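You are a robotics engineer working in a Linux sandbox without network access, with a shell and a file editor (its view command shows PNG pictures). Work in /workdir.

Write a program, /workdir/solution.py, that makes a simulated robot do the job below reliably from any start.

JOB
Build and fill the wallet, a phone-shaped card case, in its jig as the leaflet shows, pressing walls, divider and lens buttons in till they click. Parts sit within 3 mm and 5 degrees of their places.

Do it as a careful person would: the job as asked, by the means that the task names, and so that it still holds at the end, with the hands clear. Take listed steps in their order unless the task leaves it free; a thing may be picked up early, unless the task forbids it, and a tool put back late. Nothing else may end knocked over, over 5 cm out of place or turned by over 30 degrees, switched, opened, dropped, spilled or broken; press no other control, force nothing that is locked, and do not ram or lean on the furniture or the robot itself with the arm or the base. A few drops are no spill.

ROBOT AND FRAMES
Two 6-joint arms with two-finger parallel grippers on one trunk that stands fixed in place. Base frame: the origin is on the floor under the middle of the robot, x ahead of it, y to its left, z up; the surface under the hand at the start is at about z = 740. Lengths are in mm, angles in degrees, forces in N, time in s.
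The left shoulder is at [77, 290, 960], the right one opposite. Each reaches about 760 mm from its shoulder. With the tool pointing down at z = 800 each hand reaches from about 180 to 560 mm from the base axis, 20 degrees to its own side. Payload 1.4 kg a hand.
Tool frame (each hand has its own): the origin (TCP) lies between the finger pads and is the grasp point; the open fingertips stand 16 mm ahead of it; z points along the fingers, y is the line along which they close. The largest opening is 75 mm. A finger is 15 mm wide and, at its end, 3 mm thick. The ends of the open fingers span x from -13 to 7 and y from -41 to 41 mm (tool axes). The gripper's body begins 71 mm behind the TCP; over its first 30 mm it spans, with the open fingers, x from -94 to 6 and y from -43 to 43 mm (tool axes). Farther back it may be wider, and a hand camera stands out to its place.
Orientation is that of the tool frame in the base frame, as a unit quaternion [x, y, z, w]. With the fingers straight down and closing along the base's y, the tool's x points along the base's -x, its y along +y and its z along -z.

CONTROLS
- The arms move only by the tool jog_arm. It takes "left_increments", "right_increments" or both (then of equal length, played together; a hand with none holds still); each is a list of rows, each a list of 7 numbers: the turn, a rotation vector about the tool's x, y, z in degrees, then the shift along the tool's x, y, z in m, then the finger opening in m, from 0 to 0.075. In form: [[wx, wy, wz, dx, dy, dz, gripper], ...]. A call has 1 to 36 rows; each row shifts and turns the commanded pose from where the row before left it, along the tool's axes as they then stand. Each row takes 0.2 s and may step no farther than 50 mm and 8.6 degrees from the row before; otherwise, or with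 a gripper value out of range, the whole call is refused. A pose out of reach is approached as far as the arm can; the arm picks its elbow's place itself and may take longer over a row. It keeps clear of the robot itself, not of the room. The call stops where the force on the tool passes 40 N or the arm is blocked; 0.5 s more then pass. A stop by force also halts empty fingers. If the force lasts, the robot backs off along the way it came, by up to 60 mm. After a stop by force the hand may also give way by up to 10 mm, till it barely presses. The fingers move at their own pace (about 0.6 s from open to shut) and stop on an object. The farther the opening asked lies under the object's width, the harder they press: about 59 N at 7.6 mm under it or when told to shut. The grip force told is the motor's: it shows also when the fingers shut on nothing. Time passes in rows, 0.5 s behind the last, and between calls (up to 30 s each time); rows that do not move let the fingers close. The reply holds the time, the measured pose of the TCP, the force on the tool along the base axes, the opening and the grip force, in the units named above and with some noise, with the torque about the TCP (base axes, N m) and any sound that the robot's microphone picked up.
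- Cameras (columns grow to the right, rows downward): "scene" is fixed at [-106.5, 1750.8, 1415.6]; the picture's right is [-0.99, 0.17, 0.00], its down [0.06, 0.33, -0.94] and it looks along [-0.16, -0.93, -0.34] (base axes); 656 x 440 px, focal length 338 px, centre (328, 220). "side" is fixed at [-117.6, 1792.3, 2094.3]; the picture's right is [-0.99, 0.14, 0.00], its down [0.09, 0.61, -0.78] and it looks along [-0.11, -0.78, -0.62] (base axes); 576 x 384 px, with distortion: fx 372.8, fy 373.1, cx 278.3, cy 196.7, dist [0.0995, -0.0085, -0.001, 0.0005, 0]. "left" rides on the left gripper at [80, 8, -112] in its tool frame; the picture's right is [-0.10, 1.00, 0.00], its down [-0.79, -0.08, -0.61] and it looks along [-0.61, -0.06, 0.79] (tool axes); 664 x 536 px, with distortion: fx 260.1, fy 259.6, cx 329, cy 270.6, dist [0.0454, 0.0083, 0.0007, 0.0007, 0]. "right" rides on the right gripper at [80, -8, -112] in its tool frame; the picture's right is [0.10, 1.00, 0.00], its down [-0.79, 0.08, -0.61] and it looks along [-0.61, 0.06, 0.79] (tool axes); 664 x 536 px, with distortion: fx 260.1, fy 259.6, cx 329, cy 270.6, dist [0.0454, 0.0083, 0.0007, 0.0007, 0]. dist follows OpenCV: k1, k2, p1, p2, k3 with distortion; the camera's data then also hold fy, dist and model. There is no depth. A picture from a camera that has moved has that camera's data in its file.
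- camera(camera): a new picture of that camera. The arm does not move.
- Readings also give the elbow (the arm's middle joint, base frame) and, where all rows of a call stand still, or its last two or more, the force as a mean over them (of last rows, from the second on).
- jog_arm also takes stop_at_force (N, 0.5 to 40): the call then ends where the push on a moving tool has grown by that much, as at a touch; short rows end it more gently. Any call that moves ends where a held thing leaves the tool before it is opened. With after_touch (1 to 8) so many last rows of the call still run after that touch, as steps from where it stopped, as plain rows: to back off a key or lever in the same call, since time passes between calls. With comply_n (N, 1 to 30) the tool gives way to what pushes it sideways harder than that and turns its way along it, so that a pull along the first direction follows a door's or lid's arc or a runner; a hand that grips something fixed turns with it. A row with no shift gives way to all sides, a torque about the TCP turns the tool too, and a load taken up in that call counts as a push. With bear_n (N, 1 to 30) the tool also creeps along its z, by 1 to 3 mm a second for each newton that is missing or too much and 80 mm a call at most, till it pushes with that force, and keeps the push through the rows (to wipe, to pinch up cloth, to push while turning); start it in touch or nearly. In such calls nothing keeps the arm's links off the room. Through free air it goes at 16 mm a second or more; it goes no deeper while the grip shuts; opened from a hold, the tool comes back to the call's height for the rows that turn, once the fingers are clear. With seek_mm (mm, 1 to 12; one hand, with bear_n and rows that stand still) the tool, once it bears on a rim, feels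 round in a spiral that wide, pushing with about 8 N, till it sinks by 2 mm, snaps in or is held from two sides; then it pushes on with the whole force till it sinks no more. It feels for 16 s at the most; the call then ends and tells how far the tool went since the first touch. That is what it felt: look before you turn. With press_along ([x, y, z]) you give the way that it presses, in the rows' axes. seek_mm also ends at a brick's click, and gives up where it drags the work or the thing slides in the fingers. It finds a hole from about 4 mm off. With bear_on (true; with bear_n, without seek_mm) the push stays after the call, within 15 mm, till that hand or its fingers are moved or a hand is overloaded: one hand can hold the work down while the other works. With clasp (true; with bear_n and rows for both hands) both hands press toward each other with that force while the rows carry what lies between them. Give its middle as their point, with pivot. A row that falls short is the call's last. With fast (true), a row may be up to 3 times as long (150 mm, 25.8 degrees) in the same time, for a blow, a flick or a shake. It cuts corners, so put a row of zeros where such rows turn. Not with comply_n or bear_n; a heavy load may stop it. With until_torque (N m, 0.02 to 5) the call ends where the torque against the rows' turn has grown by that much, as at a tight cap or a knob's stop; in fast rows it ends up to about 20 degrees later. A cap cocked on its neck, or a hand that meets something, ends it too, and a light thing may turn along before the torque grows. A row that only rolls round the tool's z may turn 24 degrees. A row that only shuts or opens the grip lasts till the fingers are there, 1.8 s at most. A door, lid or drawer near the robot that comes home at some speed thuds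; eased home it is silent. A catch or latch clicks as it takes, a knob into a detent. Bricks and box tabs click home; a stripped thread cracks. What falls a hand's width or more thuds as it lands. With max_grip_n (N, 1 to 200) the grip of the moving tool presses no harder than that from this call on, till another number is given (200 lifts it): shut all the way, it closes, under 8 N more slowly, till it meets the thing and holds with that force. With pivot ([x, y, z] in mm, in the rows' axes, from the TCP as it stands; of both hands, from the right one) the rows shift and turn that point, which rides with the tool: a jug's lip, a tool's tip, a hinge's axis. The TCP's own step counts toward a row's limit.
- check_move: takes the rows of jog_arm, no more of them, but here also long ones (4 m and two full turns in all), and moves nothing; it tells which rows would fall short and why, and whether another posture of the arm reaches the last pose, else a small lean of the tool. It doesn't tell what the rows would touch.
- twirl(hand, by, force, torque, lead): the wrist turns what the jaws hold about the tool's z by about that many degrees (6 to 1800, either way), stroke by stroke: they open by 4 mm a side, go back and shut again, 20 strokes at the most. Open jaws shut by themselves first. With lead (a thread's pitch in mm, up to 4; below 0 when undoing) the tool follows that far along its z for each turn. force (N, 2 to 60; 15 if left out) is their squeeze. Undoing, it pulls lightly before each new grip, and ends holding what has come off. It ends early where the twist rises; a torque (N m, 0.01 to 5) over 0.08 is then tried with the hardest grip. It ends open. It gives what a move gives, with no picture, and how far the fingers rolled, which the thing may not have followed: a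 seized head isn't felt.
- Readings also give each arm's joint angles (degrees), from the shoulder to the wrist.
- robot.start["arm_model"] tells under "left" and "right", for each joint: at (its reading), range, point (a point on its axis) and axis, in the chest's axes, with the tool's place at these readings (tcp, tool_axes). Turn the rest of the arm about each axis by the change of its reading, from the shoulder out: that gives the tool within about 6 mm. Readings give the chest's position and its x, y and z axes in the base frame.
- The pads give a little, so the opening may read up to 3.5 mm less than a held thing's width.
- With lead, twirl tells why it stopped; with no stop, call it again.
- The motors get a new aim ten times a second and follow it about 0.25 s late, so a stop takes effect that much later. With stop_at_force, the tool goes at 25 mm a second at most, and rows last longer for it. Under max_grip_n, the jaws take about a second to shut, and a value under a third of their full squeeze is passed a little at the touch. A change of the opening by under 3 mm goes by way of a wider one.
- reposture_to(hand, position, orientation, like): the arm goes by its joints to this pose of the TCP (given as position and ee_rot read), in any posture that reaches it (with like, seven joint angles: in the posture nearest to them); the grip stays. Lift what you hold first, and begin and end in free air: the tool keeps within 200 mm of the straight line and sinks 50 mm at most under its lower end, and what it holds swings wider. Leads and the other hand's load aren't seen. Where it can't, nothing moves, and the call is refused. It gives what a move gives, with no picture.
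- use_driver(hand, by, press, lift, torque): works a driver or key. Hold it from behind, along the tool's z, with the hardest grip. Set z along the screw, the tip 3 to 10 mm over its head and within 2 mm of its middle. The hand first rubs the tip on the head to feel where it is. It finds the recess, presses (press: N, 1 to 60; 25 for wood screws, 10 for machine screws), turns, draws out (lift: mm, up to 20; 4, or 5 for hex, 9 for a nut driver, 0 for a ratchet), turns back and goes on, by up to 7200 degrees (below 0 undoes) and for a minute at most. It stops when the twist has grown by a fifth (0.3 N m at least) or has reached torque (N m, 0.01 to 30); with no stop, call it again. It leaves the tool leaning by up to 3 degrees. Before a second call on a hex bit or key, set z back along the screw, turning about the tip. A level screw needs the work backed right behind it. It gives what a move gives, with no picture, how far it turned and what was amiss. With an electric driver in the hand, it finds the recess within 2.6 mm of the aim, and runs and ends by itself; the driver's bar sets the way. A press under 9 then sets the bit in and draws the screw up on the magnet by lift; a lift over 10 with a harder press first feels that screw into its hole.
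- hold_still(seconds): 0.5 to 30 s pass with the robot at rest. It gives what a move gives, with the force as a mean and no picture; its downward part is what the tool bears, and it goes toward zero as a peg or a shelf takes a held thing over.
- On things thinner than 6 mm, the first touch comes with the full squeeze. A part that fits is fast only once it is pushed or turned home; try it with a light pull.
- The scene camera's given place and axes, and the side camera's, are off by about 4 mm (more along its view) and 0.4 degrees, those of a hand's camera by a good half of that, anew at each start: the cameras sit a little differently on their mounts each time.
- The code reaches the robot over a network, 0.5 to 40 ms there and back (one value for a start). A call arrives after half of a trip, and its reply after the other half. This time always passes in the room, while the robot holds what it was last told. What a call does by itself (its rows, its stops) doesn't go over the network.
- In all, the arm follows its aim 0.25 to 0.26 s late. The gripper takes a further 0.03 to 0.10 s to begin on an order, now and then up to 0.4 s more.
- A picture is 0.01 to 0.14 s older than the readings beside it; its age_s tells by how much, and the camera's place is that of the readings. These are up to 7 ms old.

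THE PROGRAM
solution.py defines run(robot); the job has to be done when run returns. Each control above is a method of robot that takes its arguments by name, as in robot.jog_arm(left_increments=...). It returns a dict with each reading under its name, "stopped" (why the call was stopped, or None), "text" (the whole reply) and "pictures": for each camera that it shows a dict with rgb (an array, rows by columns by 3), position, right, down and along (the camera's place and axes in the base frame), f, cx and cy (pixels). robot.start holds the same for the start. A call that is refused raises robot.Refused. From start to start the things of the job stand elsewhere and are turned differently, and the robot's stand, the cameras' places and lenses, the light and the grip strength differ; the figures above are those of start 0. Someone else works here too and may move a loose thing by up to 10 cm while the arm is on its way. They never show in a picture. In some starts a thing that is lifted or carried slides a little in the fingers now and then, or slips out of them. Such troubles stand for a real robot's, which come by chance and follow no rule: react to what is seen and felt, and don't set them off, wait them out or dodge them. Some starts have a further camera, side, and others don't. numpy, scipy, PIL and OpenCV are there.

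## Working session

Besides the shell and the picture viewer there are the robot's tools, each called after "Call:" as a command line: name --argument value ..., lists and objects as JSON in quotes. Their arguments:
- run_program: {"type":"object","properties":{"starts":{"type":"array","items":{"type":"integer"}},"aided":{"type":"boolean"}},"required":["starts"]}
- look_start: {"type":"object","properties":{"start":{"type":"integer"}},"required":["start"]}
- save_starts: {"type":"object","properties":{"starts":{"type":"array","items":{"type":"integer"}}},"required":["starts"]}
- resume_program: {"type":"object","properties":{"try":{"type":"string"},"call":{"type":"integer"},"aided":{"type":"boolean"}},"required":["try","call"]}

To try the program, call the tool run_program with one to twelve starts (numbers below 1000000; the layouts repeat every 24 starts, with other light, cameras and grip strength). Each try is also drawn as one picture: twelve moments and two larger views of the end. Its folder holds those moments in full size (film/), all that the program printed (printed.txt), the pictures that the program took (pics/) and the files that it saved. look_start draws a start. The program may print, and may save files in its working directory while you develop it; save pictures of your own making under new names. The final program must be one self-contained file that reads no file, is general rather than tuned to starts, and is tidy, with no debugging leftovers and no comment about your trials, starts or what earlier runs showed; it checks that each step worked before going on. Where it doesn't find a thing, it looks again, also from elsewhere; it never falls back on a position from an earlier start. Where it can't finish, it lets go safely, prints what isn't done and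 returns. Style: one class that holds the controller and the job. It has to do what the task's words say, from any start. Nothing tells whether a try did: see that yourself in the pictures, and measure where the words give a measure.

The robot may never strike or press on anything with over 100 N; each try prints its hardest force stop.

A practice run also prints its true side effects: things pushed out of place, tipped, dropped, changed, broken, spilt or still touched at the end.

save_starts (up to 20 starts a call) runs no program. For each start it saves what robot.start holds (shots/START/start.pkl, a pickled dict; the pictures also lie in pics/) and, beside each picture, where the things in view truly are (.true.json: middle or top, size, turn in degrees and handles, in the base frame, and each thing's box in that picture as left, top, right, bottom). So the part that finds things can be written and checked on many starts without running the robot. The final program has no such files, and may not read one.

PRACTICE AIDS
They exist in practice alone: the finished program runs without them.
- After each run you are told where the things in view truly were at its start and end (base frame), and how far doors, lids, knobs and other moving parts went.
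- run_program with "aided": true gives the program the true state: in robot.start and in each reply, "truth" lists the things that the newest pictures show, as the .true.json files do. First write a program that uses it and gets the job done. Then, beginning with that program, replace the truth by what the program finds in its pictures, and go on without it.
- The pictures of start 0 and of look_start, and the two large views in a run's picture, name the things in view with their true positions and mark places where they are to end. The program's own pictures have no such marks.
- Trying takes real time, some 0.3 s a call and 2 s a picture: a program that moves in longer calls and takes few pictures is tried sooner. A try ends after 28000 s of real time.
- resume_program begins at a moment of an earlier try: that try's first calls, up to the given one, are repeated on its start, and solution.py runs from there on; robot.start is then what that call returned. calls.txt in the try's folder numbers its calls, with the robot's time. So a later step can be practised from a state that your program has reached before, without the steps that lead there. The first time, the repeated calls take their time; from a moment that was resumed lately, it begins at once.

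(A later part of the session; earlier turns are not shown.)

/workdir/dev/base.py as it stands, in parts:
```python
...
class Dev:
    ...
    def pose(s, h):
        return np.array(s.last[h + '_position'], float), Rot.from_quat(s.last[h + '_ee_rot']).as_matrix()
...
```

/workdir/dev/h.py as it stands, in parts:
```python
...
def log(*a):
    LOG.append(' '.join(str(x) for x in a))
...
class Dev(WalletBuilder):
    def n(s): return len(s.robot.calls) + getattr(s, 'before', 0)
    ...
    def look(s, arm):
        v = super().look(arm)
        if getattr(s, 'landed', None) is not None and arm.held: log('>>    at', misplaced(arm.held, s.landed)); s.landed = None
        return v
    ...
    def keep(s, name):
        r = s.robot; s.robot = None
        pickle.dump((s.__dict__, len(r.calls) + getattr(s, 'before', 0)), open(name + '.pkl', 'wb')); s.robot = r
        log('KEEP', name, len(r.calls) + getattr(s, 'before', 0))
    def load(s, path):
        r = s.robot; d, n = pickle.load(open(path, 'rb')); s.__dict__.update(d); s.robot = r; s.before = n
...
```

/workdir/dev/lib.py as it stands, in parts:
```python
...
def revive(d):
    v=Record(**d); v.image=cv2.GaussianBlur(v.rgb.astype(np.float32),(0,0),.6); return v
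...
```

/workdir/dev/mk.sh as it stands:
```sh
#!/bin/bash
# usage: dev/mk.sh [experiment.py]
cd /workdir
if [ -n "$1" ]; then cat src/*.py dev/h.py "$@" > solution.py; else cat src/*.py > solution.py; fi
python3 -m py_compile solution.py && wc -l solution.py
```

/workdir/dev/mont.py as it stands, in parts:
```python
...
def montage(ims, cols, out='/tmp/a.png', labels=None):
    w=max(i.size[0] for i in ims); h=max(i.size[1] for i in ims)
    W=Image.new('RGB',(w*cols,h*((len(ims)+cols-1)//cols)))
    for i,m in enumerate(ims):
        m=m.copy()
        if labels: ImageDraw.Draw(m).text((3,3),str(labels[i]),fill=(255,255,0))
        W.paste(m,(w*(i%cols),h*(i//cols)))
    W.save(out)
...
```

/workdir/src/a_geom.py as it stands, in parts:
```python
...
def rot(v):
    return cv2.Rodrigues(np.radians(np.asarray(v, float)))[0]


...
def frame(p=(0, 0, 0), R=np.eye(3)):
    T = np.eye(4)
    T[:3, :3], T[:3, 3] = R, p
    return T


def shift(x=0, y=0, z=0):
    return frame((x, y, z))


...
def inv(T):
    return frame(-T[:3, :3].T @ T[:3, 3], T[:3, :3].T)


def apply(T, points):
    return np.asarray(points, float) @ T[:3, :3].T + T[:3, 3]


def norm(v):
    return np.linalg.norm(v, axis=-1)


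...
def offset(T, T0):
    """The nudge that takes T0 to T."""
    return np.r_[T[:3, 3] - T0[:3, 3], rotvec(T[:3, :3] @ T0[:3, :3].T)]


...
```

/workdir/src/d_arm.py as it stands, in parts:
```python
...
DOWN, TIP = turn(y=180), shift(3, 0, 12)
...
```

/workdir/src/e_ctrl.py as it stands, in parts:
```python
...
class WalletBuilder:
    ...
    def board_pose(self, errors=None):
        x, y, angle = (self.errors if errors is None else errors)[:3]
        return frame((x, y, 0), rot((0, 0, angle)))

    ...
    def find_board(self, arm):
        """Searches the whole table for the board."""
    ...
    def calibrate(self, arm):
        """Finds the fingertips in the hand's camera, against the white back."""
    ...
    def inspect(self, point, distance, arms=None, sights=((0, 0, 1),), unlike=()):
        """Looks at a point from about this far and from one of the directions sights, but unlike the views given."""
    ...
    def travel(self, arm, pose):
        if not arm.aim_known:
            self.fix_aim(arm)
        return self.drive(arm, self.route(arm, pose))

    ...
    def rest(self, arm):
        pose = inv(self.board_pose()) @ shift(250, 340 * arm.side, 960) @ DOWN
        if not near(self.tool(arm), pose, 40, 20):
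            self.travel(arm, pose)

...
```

```bash
cd /workdir && cat dev/h.py dev/e13.py dev/lib.py dev/truthy.py dev/planall.py dev/fits.py dev/last.sh dev/sheet.py
```

```text
# ================================================================ dev harness
import pickle, time, os, sys, traceback
np.set_printoptions(suppress=True, linewidth=200, precision=2)
LOG = []; FITS = 'fits'
def log(*a):
    LOG.append(' '.join(str(x) for x in a))
class Proxy:
    def __init__(s, robot):
        s.r = robot; s.start = robot.start; s.Refused = robot.Refused; s.calls = []; s.truth = robot.start.get('truth')
    def __getattr__(s, name):
        def call(**kw):
            t = time.time(); r = getattr(s.r, name)(**kw)
            if r.get('truth'): s.truth = r['truth']
            s.calls.append((name, kw, {k: ({c: {a: b for a, b in p.items() if a != 'rgb'} for c, p in v.items()} if k == 'pictures' else v) for k, v in r.items()}, time.time() - t))
            return r
        return call
def odd(text):
    return [l for l in text.split('\n') if l and not l.startswith(('left_', 'right_', 'clock', 'chest', 'right joints', 'left joints', 'truth'))]
class Dev(WalletBuilder):
    def n(s): return len(s.robot.calls) + getattr(s, 'before', 0)
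    def jog(s, arm, aims, **o):
        ok = super().jog(arm, aims, **o)
        log(s.n(), 'jog', arm.name[0], len(aims), o or '', 'tip', (s.tool(arm) @ TIP)[:3, 3], 'F', arm.force, 'gap', arm.gap, s.reply[arm.name + '_finger_force'], s.reply['stopped'] or '', *odd(s.reply['text']))
        return ok
    def locate(s, arm, view):
        g = s.tool(arm); super().locate(arm, view)
        log(s.n(), 'look', arm.name[0], 'trust %.2f' % view.trust, 'innov', offset(s.tool(arm) @ TIP, g @ TIP))
    def converge(s, arm, miss, *a):
        n = s.n(); ok = super().converge(arm, miss, *a)
        log('   converge', ok, s.n() - n, '%.2f' % miss())
        return ok
    def refit(s, part, views, *a, **k):
        f = super().refit(part, views, *a, **k)
        log('   refit', part.name, len(views), 'share %.2f n %d' % (f.share, f.count), 'moved', offset(f.pose, part.pose))
        for v in views: s.draw(v, [f], part.name, part)
        return f
    def identify(s, part, place, angles, views):
        f = super().identify(part, place, angles, views)
        log('>> identify', part.name, 'share %.2f n %d' % (f.share, f.count), 'lean %.0f' % lean(f.pose), apply(s.board_pose() @ f.pose, (part.shape.lo + part.shape.hi) / 2), s.near_truth(part, f.pose))
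        for v in views: s.draw(v, [f], part.name, part)
        return f
    def near_truth(s, part, pose):
        c = apply(s.board_pose() @ pose, (part.shape.lo + part.shape.hi) / 2)
        ts = [t for t in s.robot.truth or [] if TRUE_NAME(part) in t['name']]
        t = min(ts, key=lambda t: norm(t['centre'] - c), default=None)
        return t and (t['centre'], t['yaw'], t['tilt'])
    def take(s, part, way):
        log('>> TAKE', s.n(), part.name, way.arm.name, 'cost %.1f' % way.cost, 'open %.0f %.0f' % (way.take.opening, way.put.opening), 'grip', way.grasp.grip[:3, 3], 'tilt %.0f' % lean(way.grasp.hand @ DOWN), 'H' if way.second else '')
        ok = super().take(part, way); log('>> took', s.n(), ok, 'gap', way.arm.gap, offset(way.arm.hold @ way.grasp.grip, way.grasp.hold @ way.grasp.grip) if ok else '')
        return ok
    def measure(s, arm, watched=False):
        h, part = arm.hold, arm.held; ok = super().measure(arm, watched); log('>> measure', s.n(), ok, watched, 'changed', offset(arm.hold @ arm.grasp.grip, h @ arm.grasp.grip))
        return ok
    def land(s, arm, goal, within, newtons):
        n = s.n(); r = super().land(arm, goal, within, newtons); s.landed = goal; log('>> land', n, s.n(), 'Fz', arm.force[2], 'clicks', s.clicks)
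        return r
    def look(s, arm):
        v = super().look(arm)
        if getattr(s, 'landed', None) is not None and arm.held: log('>>    at', misplaced(arm.held, s.landed)); s.landed = None
        return v
    def seated(s, part, arm):
        ok = super().seated(part, arm); log('>> SEATED', s.n(), part.name, ok, misplaced(part, part.seat) if part.pose is not None else None, s.near_truth(part, part.seat), 'clock', s.reply['clock'])
        return ok
    def install(s, part):
        s.keep('k%d' % [p is part for p in s.parts].index(True)); return super().install(part)
    def draw(s, view, fits, name, part=None):
        k = 3; c = project(view, apply(fits[0].pose, (fits[0].shape.lo + fits[0].shape.hi) / 2))
        pts = project(view, apply(fits[0].pose, fits[0].shape.points)); w = int(np.clip(np.abs(pts - c).max() + 15, 45, 200)); k = 170 / w
        M = np.array([[k, 0, -(c[0] - w) * k], [0, k, -(c[1] - .8 * w) * k]])
        im = cv2.warpAffine(((view.rgb / 255.) ** .8 * 255).astype(np.uint8), M, (340, 272), flags=cv2.INTER_CUBIC)
        for f in fits:
            e = visible_edges(view, f, [t for t in s.things() if t is not part])
            for p in project(view, apply(f.pose, e.points)) @ M[:, :2].T + M[:, 2]:
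                cv2.circle(im, (int(p[0] * 8), int(p[1] * 8)), 5, (255, 0, 0), -1, cv2.LINE_AA, 3)
        cv2.putText(im, '%d %s %.2f' % (s.n(), name, fits[0].share), (3, 14), 0, .45, (255, 255, 0))
        os.makedirs(FITS, exist_ok=True); cv2.imwrite('%s/%04d_%d.jpg' % (FITS, s.n(), len(LOG)), im[..., ::-1], [1, 93])
    def keep(s, name):
        r = s.robot; s.robot = None
        pickle.dump((s.__dict__, len(r.calls) + getattr(s, 'before', 0)), open(name + '.pkl', 'wb')); s.robot = r
        log('KEEP', name, len(r.calls) + getattr(s, 'before', 0))
    def load(s, path):
        r = s.robot; d, n = pickle.load(open(path, 'rb')); s.__dict__.update(d); s.robot = r; s.before = n
    def true(s, name):
        out = []
        for t in s.robot.truth:
            if name in t['name']: out.append(t)
        return out
def run(robot):
    p = Proxy(robot); t0 = time.time()
    try:
        experiment(p)
    except Exception:
        log(traceback.format_exc()); print(traceback.format_exc()[-900:])
    open('log.txt', 'w').write('\n'.join(LOG) + '\n')
    pickle.dump(({k: ({c: {a: b for a, b in q.items() if a != 'rgb'} for c, q in v.items()} if k == 'pictures' else v) for k, v in p.start.items()}, p.calls), open('calls.pkl', 'wb'))
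    print('calls', len(p.calls), 'real %.0f s' % (time.time() - t0), 'in calls %.0f s' % sum(c[3] for c in p.calls))
def resumed(robot, path):
    w = Dev.__new__(Dev); w.robot = robot; w.load('/workdir/runs/' + path + '.pkl'); w.note(robot.start); return w
def TRUE_NAME(part): return {'strip': 'divider' if 'div' in part.name else 'long wall', 'lens': 'lens', 'cover': 'cover', 'insert': 'insert', 'pin': 'eject'}.get(part.kind, ' '.join(part.name.split()[:2]).replace(' card', ' travel'))
def startup(w):
    L, R = w.arms; w.seen = {}
    for a in w.arms:
        a.opening = 10; w.travel(a, inv(w.board_pose()) @ shift(300, 200 * a.side, 980) @ DOWN)
    w.find_board(R); w.look(L)
    for a in w.arms: log('>> calib', w.calibrate(a), offset(a.mount, a.given_mount))
    w.survey = []
    for x, y in ((-90, -105), (-280, -105), (-280, 75), (-90, 75), (90, -105), (280, -105), (280, 75), (90, 75)):
        w.survey.append(w.inspect(np.array((x, y, 750.)), 280)); log('>> survey', w.n(), '%.2f' % w.survey[-1].trust)
        for t in w.robot.truth or []: w.seen[t['name'], tuple(np.round(np.array(t['centre'][:2]) / 8))] = t
    pickle.dump(([{k: x for k, x in vars(v).items() if k != 'image'} for v in w.survey], w.errors[:3], list(w.seen.values())), open('survey.pkl', 'wb')); w.survey = []
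    used = []
    for p in w.parts:
        ts = [t for t in w.seen.values() if TRUE_NAME(p) in t['name'] and not any(norm(np.subtract(t['centre'], u['centre'])) < 5 for u in used)]
        if p.on_stand or not ts: continue
        t = ts[0]; used.append(t); c = apply(inv(w.board_pose()), t['centre']); mid = (p.shape.lo + p.shape.hi) / 2
        yaw = t['yaw'] + 90 + (90 if t['size'][1] > t['size'][0] else 0) + (180 if 'grey' in p.name else 0)
        p.pose = resting(p.shape, shift(*c) @ turn(z=yaw) @ turn(x=90 * (t['tilt'] > 55)) @ shift(*-mid), [x for x in w.things(p) if getattr(x, 'on_stand', True)], (0 if p.kind == 'strip' else .5, .5))
Dev.search = lambda s, part: False
def experiment(robot):
    if RESUME: w = resumed(robot, RESUME)
    else: w = Dev(robot); startup(w)
    for part in w.parts[FIRST:LAST]:
        if not w.install(part):
            log('>> FAILED', part.name)
            for a in w.arms:
                if a.held: return
        if SHOW and part.name in SHOW:
            part.pose = part.seat; views = []
            for sight in ((0, 0, 1), (0, -.7, .7), (.7, 0, .7), (-.7, 0, .7), (.5, -.5, .7)): views.append(w.inspect(middle(part), 170, sights=[sight]))
            pickle.dump([{k: x for k, x in vars(v).items() if k != 'image'} for v in views], open('show_%s.pkl' % part.name.split()[0], 'wb'))
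        if not part.done: part.pose, part.done = part.seat, True
    for a in w.arms: w.rest(a)
import glob,pickle,json,time,os
exec(compile("".join(open(f).read() for f in sorted(glob.glob("/workdir/src/*.py"))),"src","exec"))
exec(open('/workdir/dev/mont.py').read())
np.set_printoptions(suppress=True,linewidth=200,precision=2)
def overlay(view,things,others,k=2,c=None,w=100,gam=.7):
    im=np.array(Image.fromarray(np.clip((view.rgb/255.)**gam*255,0,255).astype(np.uint8)).resize([int(x*k) for x in view.size],Image.LANCZOS))
    for i,t in enumerate(things):
        e=visible_edges(view,t,others)
        for p in (project(view,apply(t.pose,e.points))+.5)*k-.5:
            cv2.circle(im,(int(round(p[0]*8)),int(round(p[1]*8))),5,[(255,0,0),(0,255,0),(0,255,255)][i%3],-1,cv2.LINE_AA,3)
    im=Image.fromarray(im)
    return im if c is None else im.crop([int(k*x) for x in (c[0]-w,c[1]-w*.75,c[0]+w,c[1]+w*.75)])
class Fake:
    def __init__(s,start): s.start=start; s.pic=None
    def camera(s,camera): return s.pic or s.start
def start_of(n): return pickle.load(open(f'/workdir/shots/{n}/start.pkl','rb'))
def truth_of(n):
    T={}
    for f in glob.glob(f'/workdir/shots/{n}/pics/*.true.json'):
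        for t in json.load(open(f))['things']: T[t['name'],tuple(t['centre'])]=t
    return list(T.values())
def load_run(run):
    d=glob.glob(f'/workdir/runs/{run}*')[0]
    S,C=pickle.load(open(d+'/calls.pkl','rb'))
    fs=[f for f in sorted(glob.glob(d+'/pics/*.png'),key=lambda f:int(os.path.basename(f).split('_')[0])) if not os.path.basename(f).startswith('000')]
    class Lazy(dict):
        def __missing__(s,k): return np.array(Image.open(s['file']).convert('RGB'))
    for c in S.get('pictures',{}): S['pictures'][c]=Lazy(S['pictures'][c],file=f'{d}/pics/000_{c}.png')
    cams=[c for c in C if c[0]=='camera']
    for c,f in zip(cams,fs[-len(cams):]):
        h=c[1]['camera']; c[2]['pictures'][h]=Lazy(c[2]['pictures'][h],file=f)
    return d,S,C
class Replay:
    class Refused(Exception): pass
    def __init__(s,run): s.dir,s.start,s.C=load_run(run); s.i=0; s.stop=10**9
    def __getattr__(s,name):
        def call(**kw):
            if s.i>=min(s.stop,len(s.C)): raise StopIteration
            c=s.C[s.i]; s.i+=1
            assert c[0]==name,(s.i,c[0],name)
            return c[2]
        return call
def revive(d):
    v=Record(**d); v.image=cv2.GaussianBlur(v.rgb.astype(np.float32),(0,0),.6); return v
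def shown(run,name): return [revive(d) for d in pickle.load(open(glob.glob(f'/workdir/runs/{run}*')[0]+f'/show_{name}.pkl','rb'))]
exec(open('/workdir/dev/lib.py').read())
NAMES={'divider':'divider','far long wall':'long wall','near long wall':'long wall','grey end wall':'grey end','white end wall':'white end','far lens':'lens','near lens':'lens'}
def world(n):
    S=start_of(n); w=WalletBuilder(Fake(S)); T=truth_of(n)
    b=[t for t in T if 'board' in t['name']][0]; w.errors[:3]=*b['centre'][:2],b['yaw']; used=[]
    for p in w.parts:
        if p.name not in NAMES: continue
        ts=[t for t in T if NAMES[p.name] in t['name'] and not any(t is u for u in used)]
        if not ts: continue
        t=ts[0]; used.append(t); c=apply(inv(w.board_pose()),t['centre']); mid=(p.shape.lo+p.shape.hi)/2
        yaw=t['yaw']+90+(90 if t['size'][1]>t['size'][0] else 0)+(180 if 'grey' in p.name else 0)
        att=turn(x=90) if t['tilt']>55 else np.eye(4)
        p.pose=resting(p.shape,shift(*c)@turn(z=yaw)@att@shift(*-mid),[x for x in w.things(p) if getattr(x,'on_stand',True)],(0 if p.kind=='strip' else .5,.5)); p.truth=t
    return w
import sys
exec(open('/workdir/dev/truthy.py').read())
for n in eval(sys.argv[1]):
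    w=world(n); out=[]; t0=time.time()
    for p in w.parts:
        if p.pose is not None:
            s=''
            for k in range(4):
                way=w.plan_to_seat(p); b=p if way.cost==np.inf else (way.take.blockers+way.put.blockers+[None])[0]
                if b is None: s+='%s%s%.0f'%(way.arm.name[0],'H' if way.second else '',way.cost); break
                pk=w.plan_parking(b); s+='(%d:%.0f)'%([x is b for x in w.parts].index(True),pk.cost)
                if pk.cost==np.inf: break
                b.pose,b.on_stand=pk.put.goal,False
            out.append(s)
        else: out.append('?')
        p.pose,p.done,p.on_stand=p.seat,True,False
    print(n,w.errors[:2].astype(int),' '.join(out),'%.0fs'%(time.time()-t0),flush=True)
import sys,glob,os
exec(open('/workdir/dev/mont.py').read())
d=sys.argv[1] if sys.argv[1].startswith('/') else glob.glob(f'/workdir/runs/{sys.argv[1]}*')[0]+'/fits'
fs=sorted(glob.glob(d+'/*.jpg'),key=lambda f:[int(x) for x in os.path.basename(f)[:-4].split('_')])
if len(sys.argv)>2:
    keep=set()
    for t in sys.argv[2].split(','):
        a=[int(x) for x in t.split('-')]; keep|=set(range(a[0],a[-1]+1))
    fs=[f for f in fs if int(os.path.basename(f)[:4]) in keep]
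montage([Image.open(f) for f in fs[:16]],min(4,len(fs))); print(len(fs))
#!/bin/bash
# usage: dev/last.sh PATTERN [width]
d=$(ls -d /workdir/runs/* | tail -1); echo $d; grep -E "$1" $d/log.txt | sed 's/  */ /g; s/\[ /[/g; s/ \]/]/g' | cut -c1-${2:-200}
import sys
exec(open('/workdir/dev/lib.py').read())
d,S,C=load_run(sys.argv[1]); ids=[int(i) for i in sys.argv[2].split(',')]; box=eval(sys.argv[3]) if len(sys.argv)>3 else (210,130,450,330); k=float(sys.argv[4]) if len(sys.argv)>4 else 1.8
ims=[crop(((list(C[i-1][2]['pictures'].values())[0]['rgb']/255.)**.8*255).astype(np.uint8),box,k) for i in ids]
montage(ims,max(1,min(len(ims),int(1400//ims[0].size[0]))),labels=ids)
```

```bash
cd /workdir && cat dev/mont.py && cat > /tmp/v.py <<'E'
exec(open('/workdir/dev/lib.py').read())
V,b,T=pickle.load(open('/workdir/runs/017_start3/survey.pkl','rb'))
V=[revive(v) for v in V]
for v in V: print(v.pose[:3,3],v.pose[:3,2],'%.2f'%v.trust)
montage([Image.fromarray(((v.rgb/255.)**.75*255).astype(np.uint8)).resize((464,375)) for v in V[:6]],3)
E
python3 /tmp/v.py
```

```text
import sys,pickle
from PIL import Image, ImageDraw
def montage(ims, cols, out='/tmp/a.png', labels=None):
    w=max(i.size[0] for i in ims); h=max(i.size[1] for i in ims)
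    W=Image.new('RGB',(w*cols,h*((len(ims)+cols-1)//cols)))
    for i,m in enumerate(ims):
        m=m.copy()
        if labels: ImageDraw.Draw(m).text((3,3),str(labels[i]),fill=(255,255,0))
        W.paste(m,(w*(i%cols),h*(i//cols)))
    W.save(out)
def crop(rgb,box,k,rot=0):
    m=Image.fromarray(rgb).crop(box); m=m.resize((int(m.size[0]*k),int(m.size[1]*k)),Image.LANCZOS)
    return m.rotate(rot) if rot else m
[ -95.87 -107.87 1025.8 ] [-0.32  0.24 -0.92] 0.87
[-277.99 -112.63 1032.41] [-0.38  0.07 -0.92] 0.90
[-280.65   66.74 1030.09] [-0.39  0.06 -0.92] 0.72
[ -86.34   64.07 1025.82] [-0.4   0.06 -0.92] 0.86
[  95.31 -111.87 1028.54] [ 0.31  0.24 -0.92] 0.84
[ 273.81 -111.69 1031.56] [ 0.37 -0.13 -0.92] 0.89
[ 278.4    68.11 1027.53] [ 0.36 -0.15 -0.92] 0.95
[  87.27   67.21 1026.1 ] [ 0.39  0.06 -0.92] 0.88
```

View /tmp/a.png

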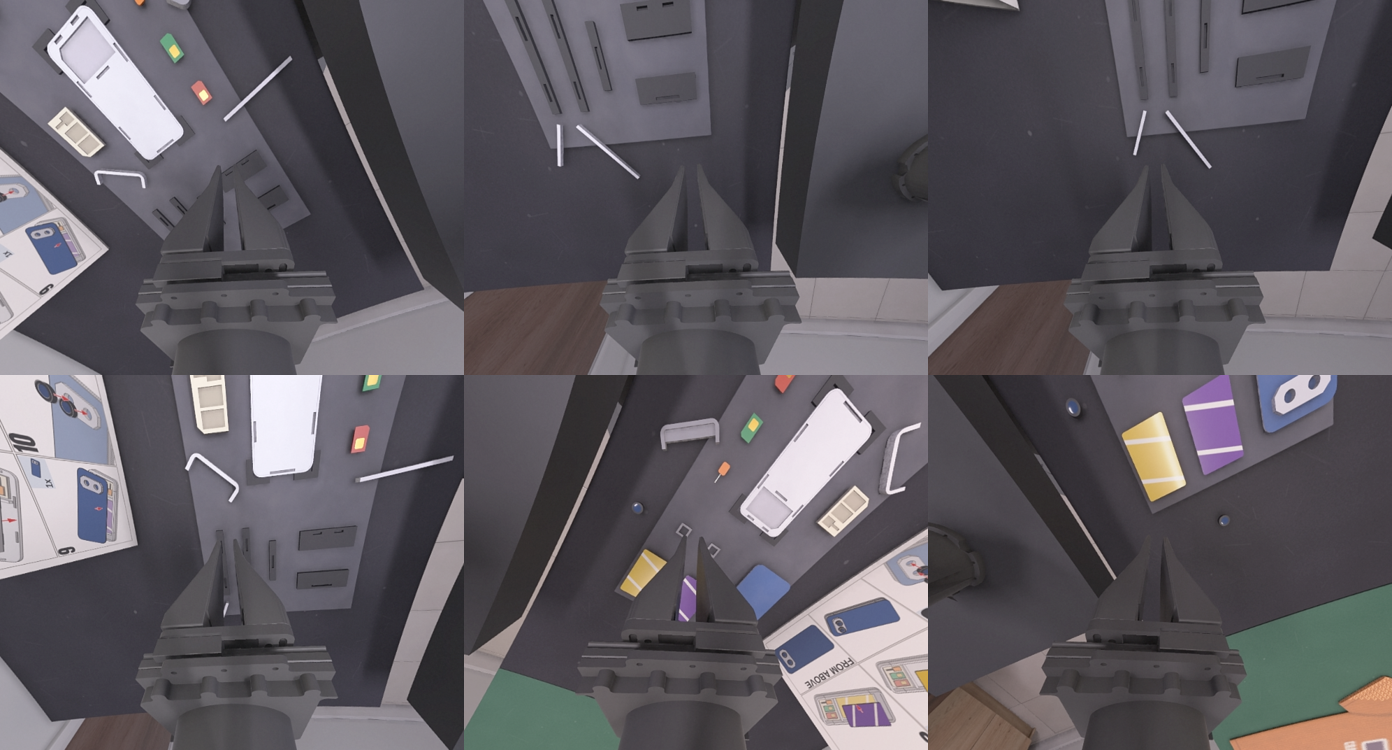

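```bash
cd /workdir && df -h . | tail -1 && cat > dev/e14.py <<'E'
def pack(v): return {**{k: x for k, x in vars(v).items() if k not in ('image', 'rgb', 'hidden')}, 'png': cv2.imencode('.png', v.rgb)[1], 'hid': cv2.imencode('.png', v.hidden)[1]}
def experiment(robot):
    w = Dev(robot); L, R = w.arms; seen = {}
    def note():
        for t in w.robot.truth or []: seen[t['name'], tuple(np.round(np.array(t['centre'][:2]) / 8))] = t
    note()
    for a in w.arms:
        a.opening = 10; w.travel(a, inv(w.board_pose()) @ shift(300, 200 * a.side, 980) @ DOWN)
    first = [w.find_board(R), w.look(L)]; note()
    for a in w.arms: log('>> calib', w.calibrate(a), offset(a.mount, a.given_mount))
    survey = []
    for x, y in ((-90, -105), (-280, -105), (-280, 75), (-90, 75), (90, -105), (280, -105), (280, 75), (90, 75)):
        survey.append(w.inspect(np.array((x, y, 750.)), 280)); log('>> survey', w.n(), '%.2f' % survey[-1].trust); note()
    b = [t for t in seen.values() if 'board' in t['name']][0]; B = frame((*b['centre'][:2], 0), rot((0, 0, b['yaw'])))
    loose = []
    for t in seen.values():
        if any(k in t['name'] for k in ('wall', 'divider', 'lens')) and 'wallet' not in t['name'] and not any(t['name'] == u['name'] and norm(np.subtract(t['centre'], u['centre'])) < 6 for u in loose):
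            loose.append({**t, 'at': apply(inv(B), t['centre'])})
    for t in sorted(loose, key=lambda t: t['at'][0]):
        v = w.inspect(t['at'], 180); t['views'] = [pack(u) for u in (v, w.inspect(t['at'], 180, unlike=[v])) if u]
    pickle.dump(dict(first=[pack(v) for v in first], survey=[pack(v) for v in survey], board=w.errors[:3], B=B, seen=list(seen.values()), loose=loose), open('survey.pkl', 'wb'))
    w.keep('k0')
    for a in w.arms: w.rest(a)
E
dev/mk.sh dev/e14.py
```

```text
/dev/vda        252G  2.0G   80G   3% /
1582 solution.py
```

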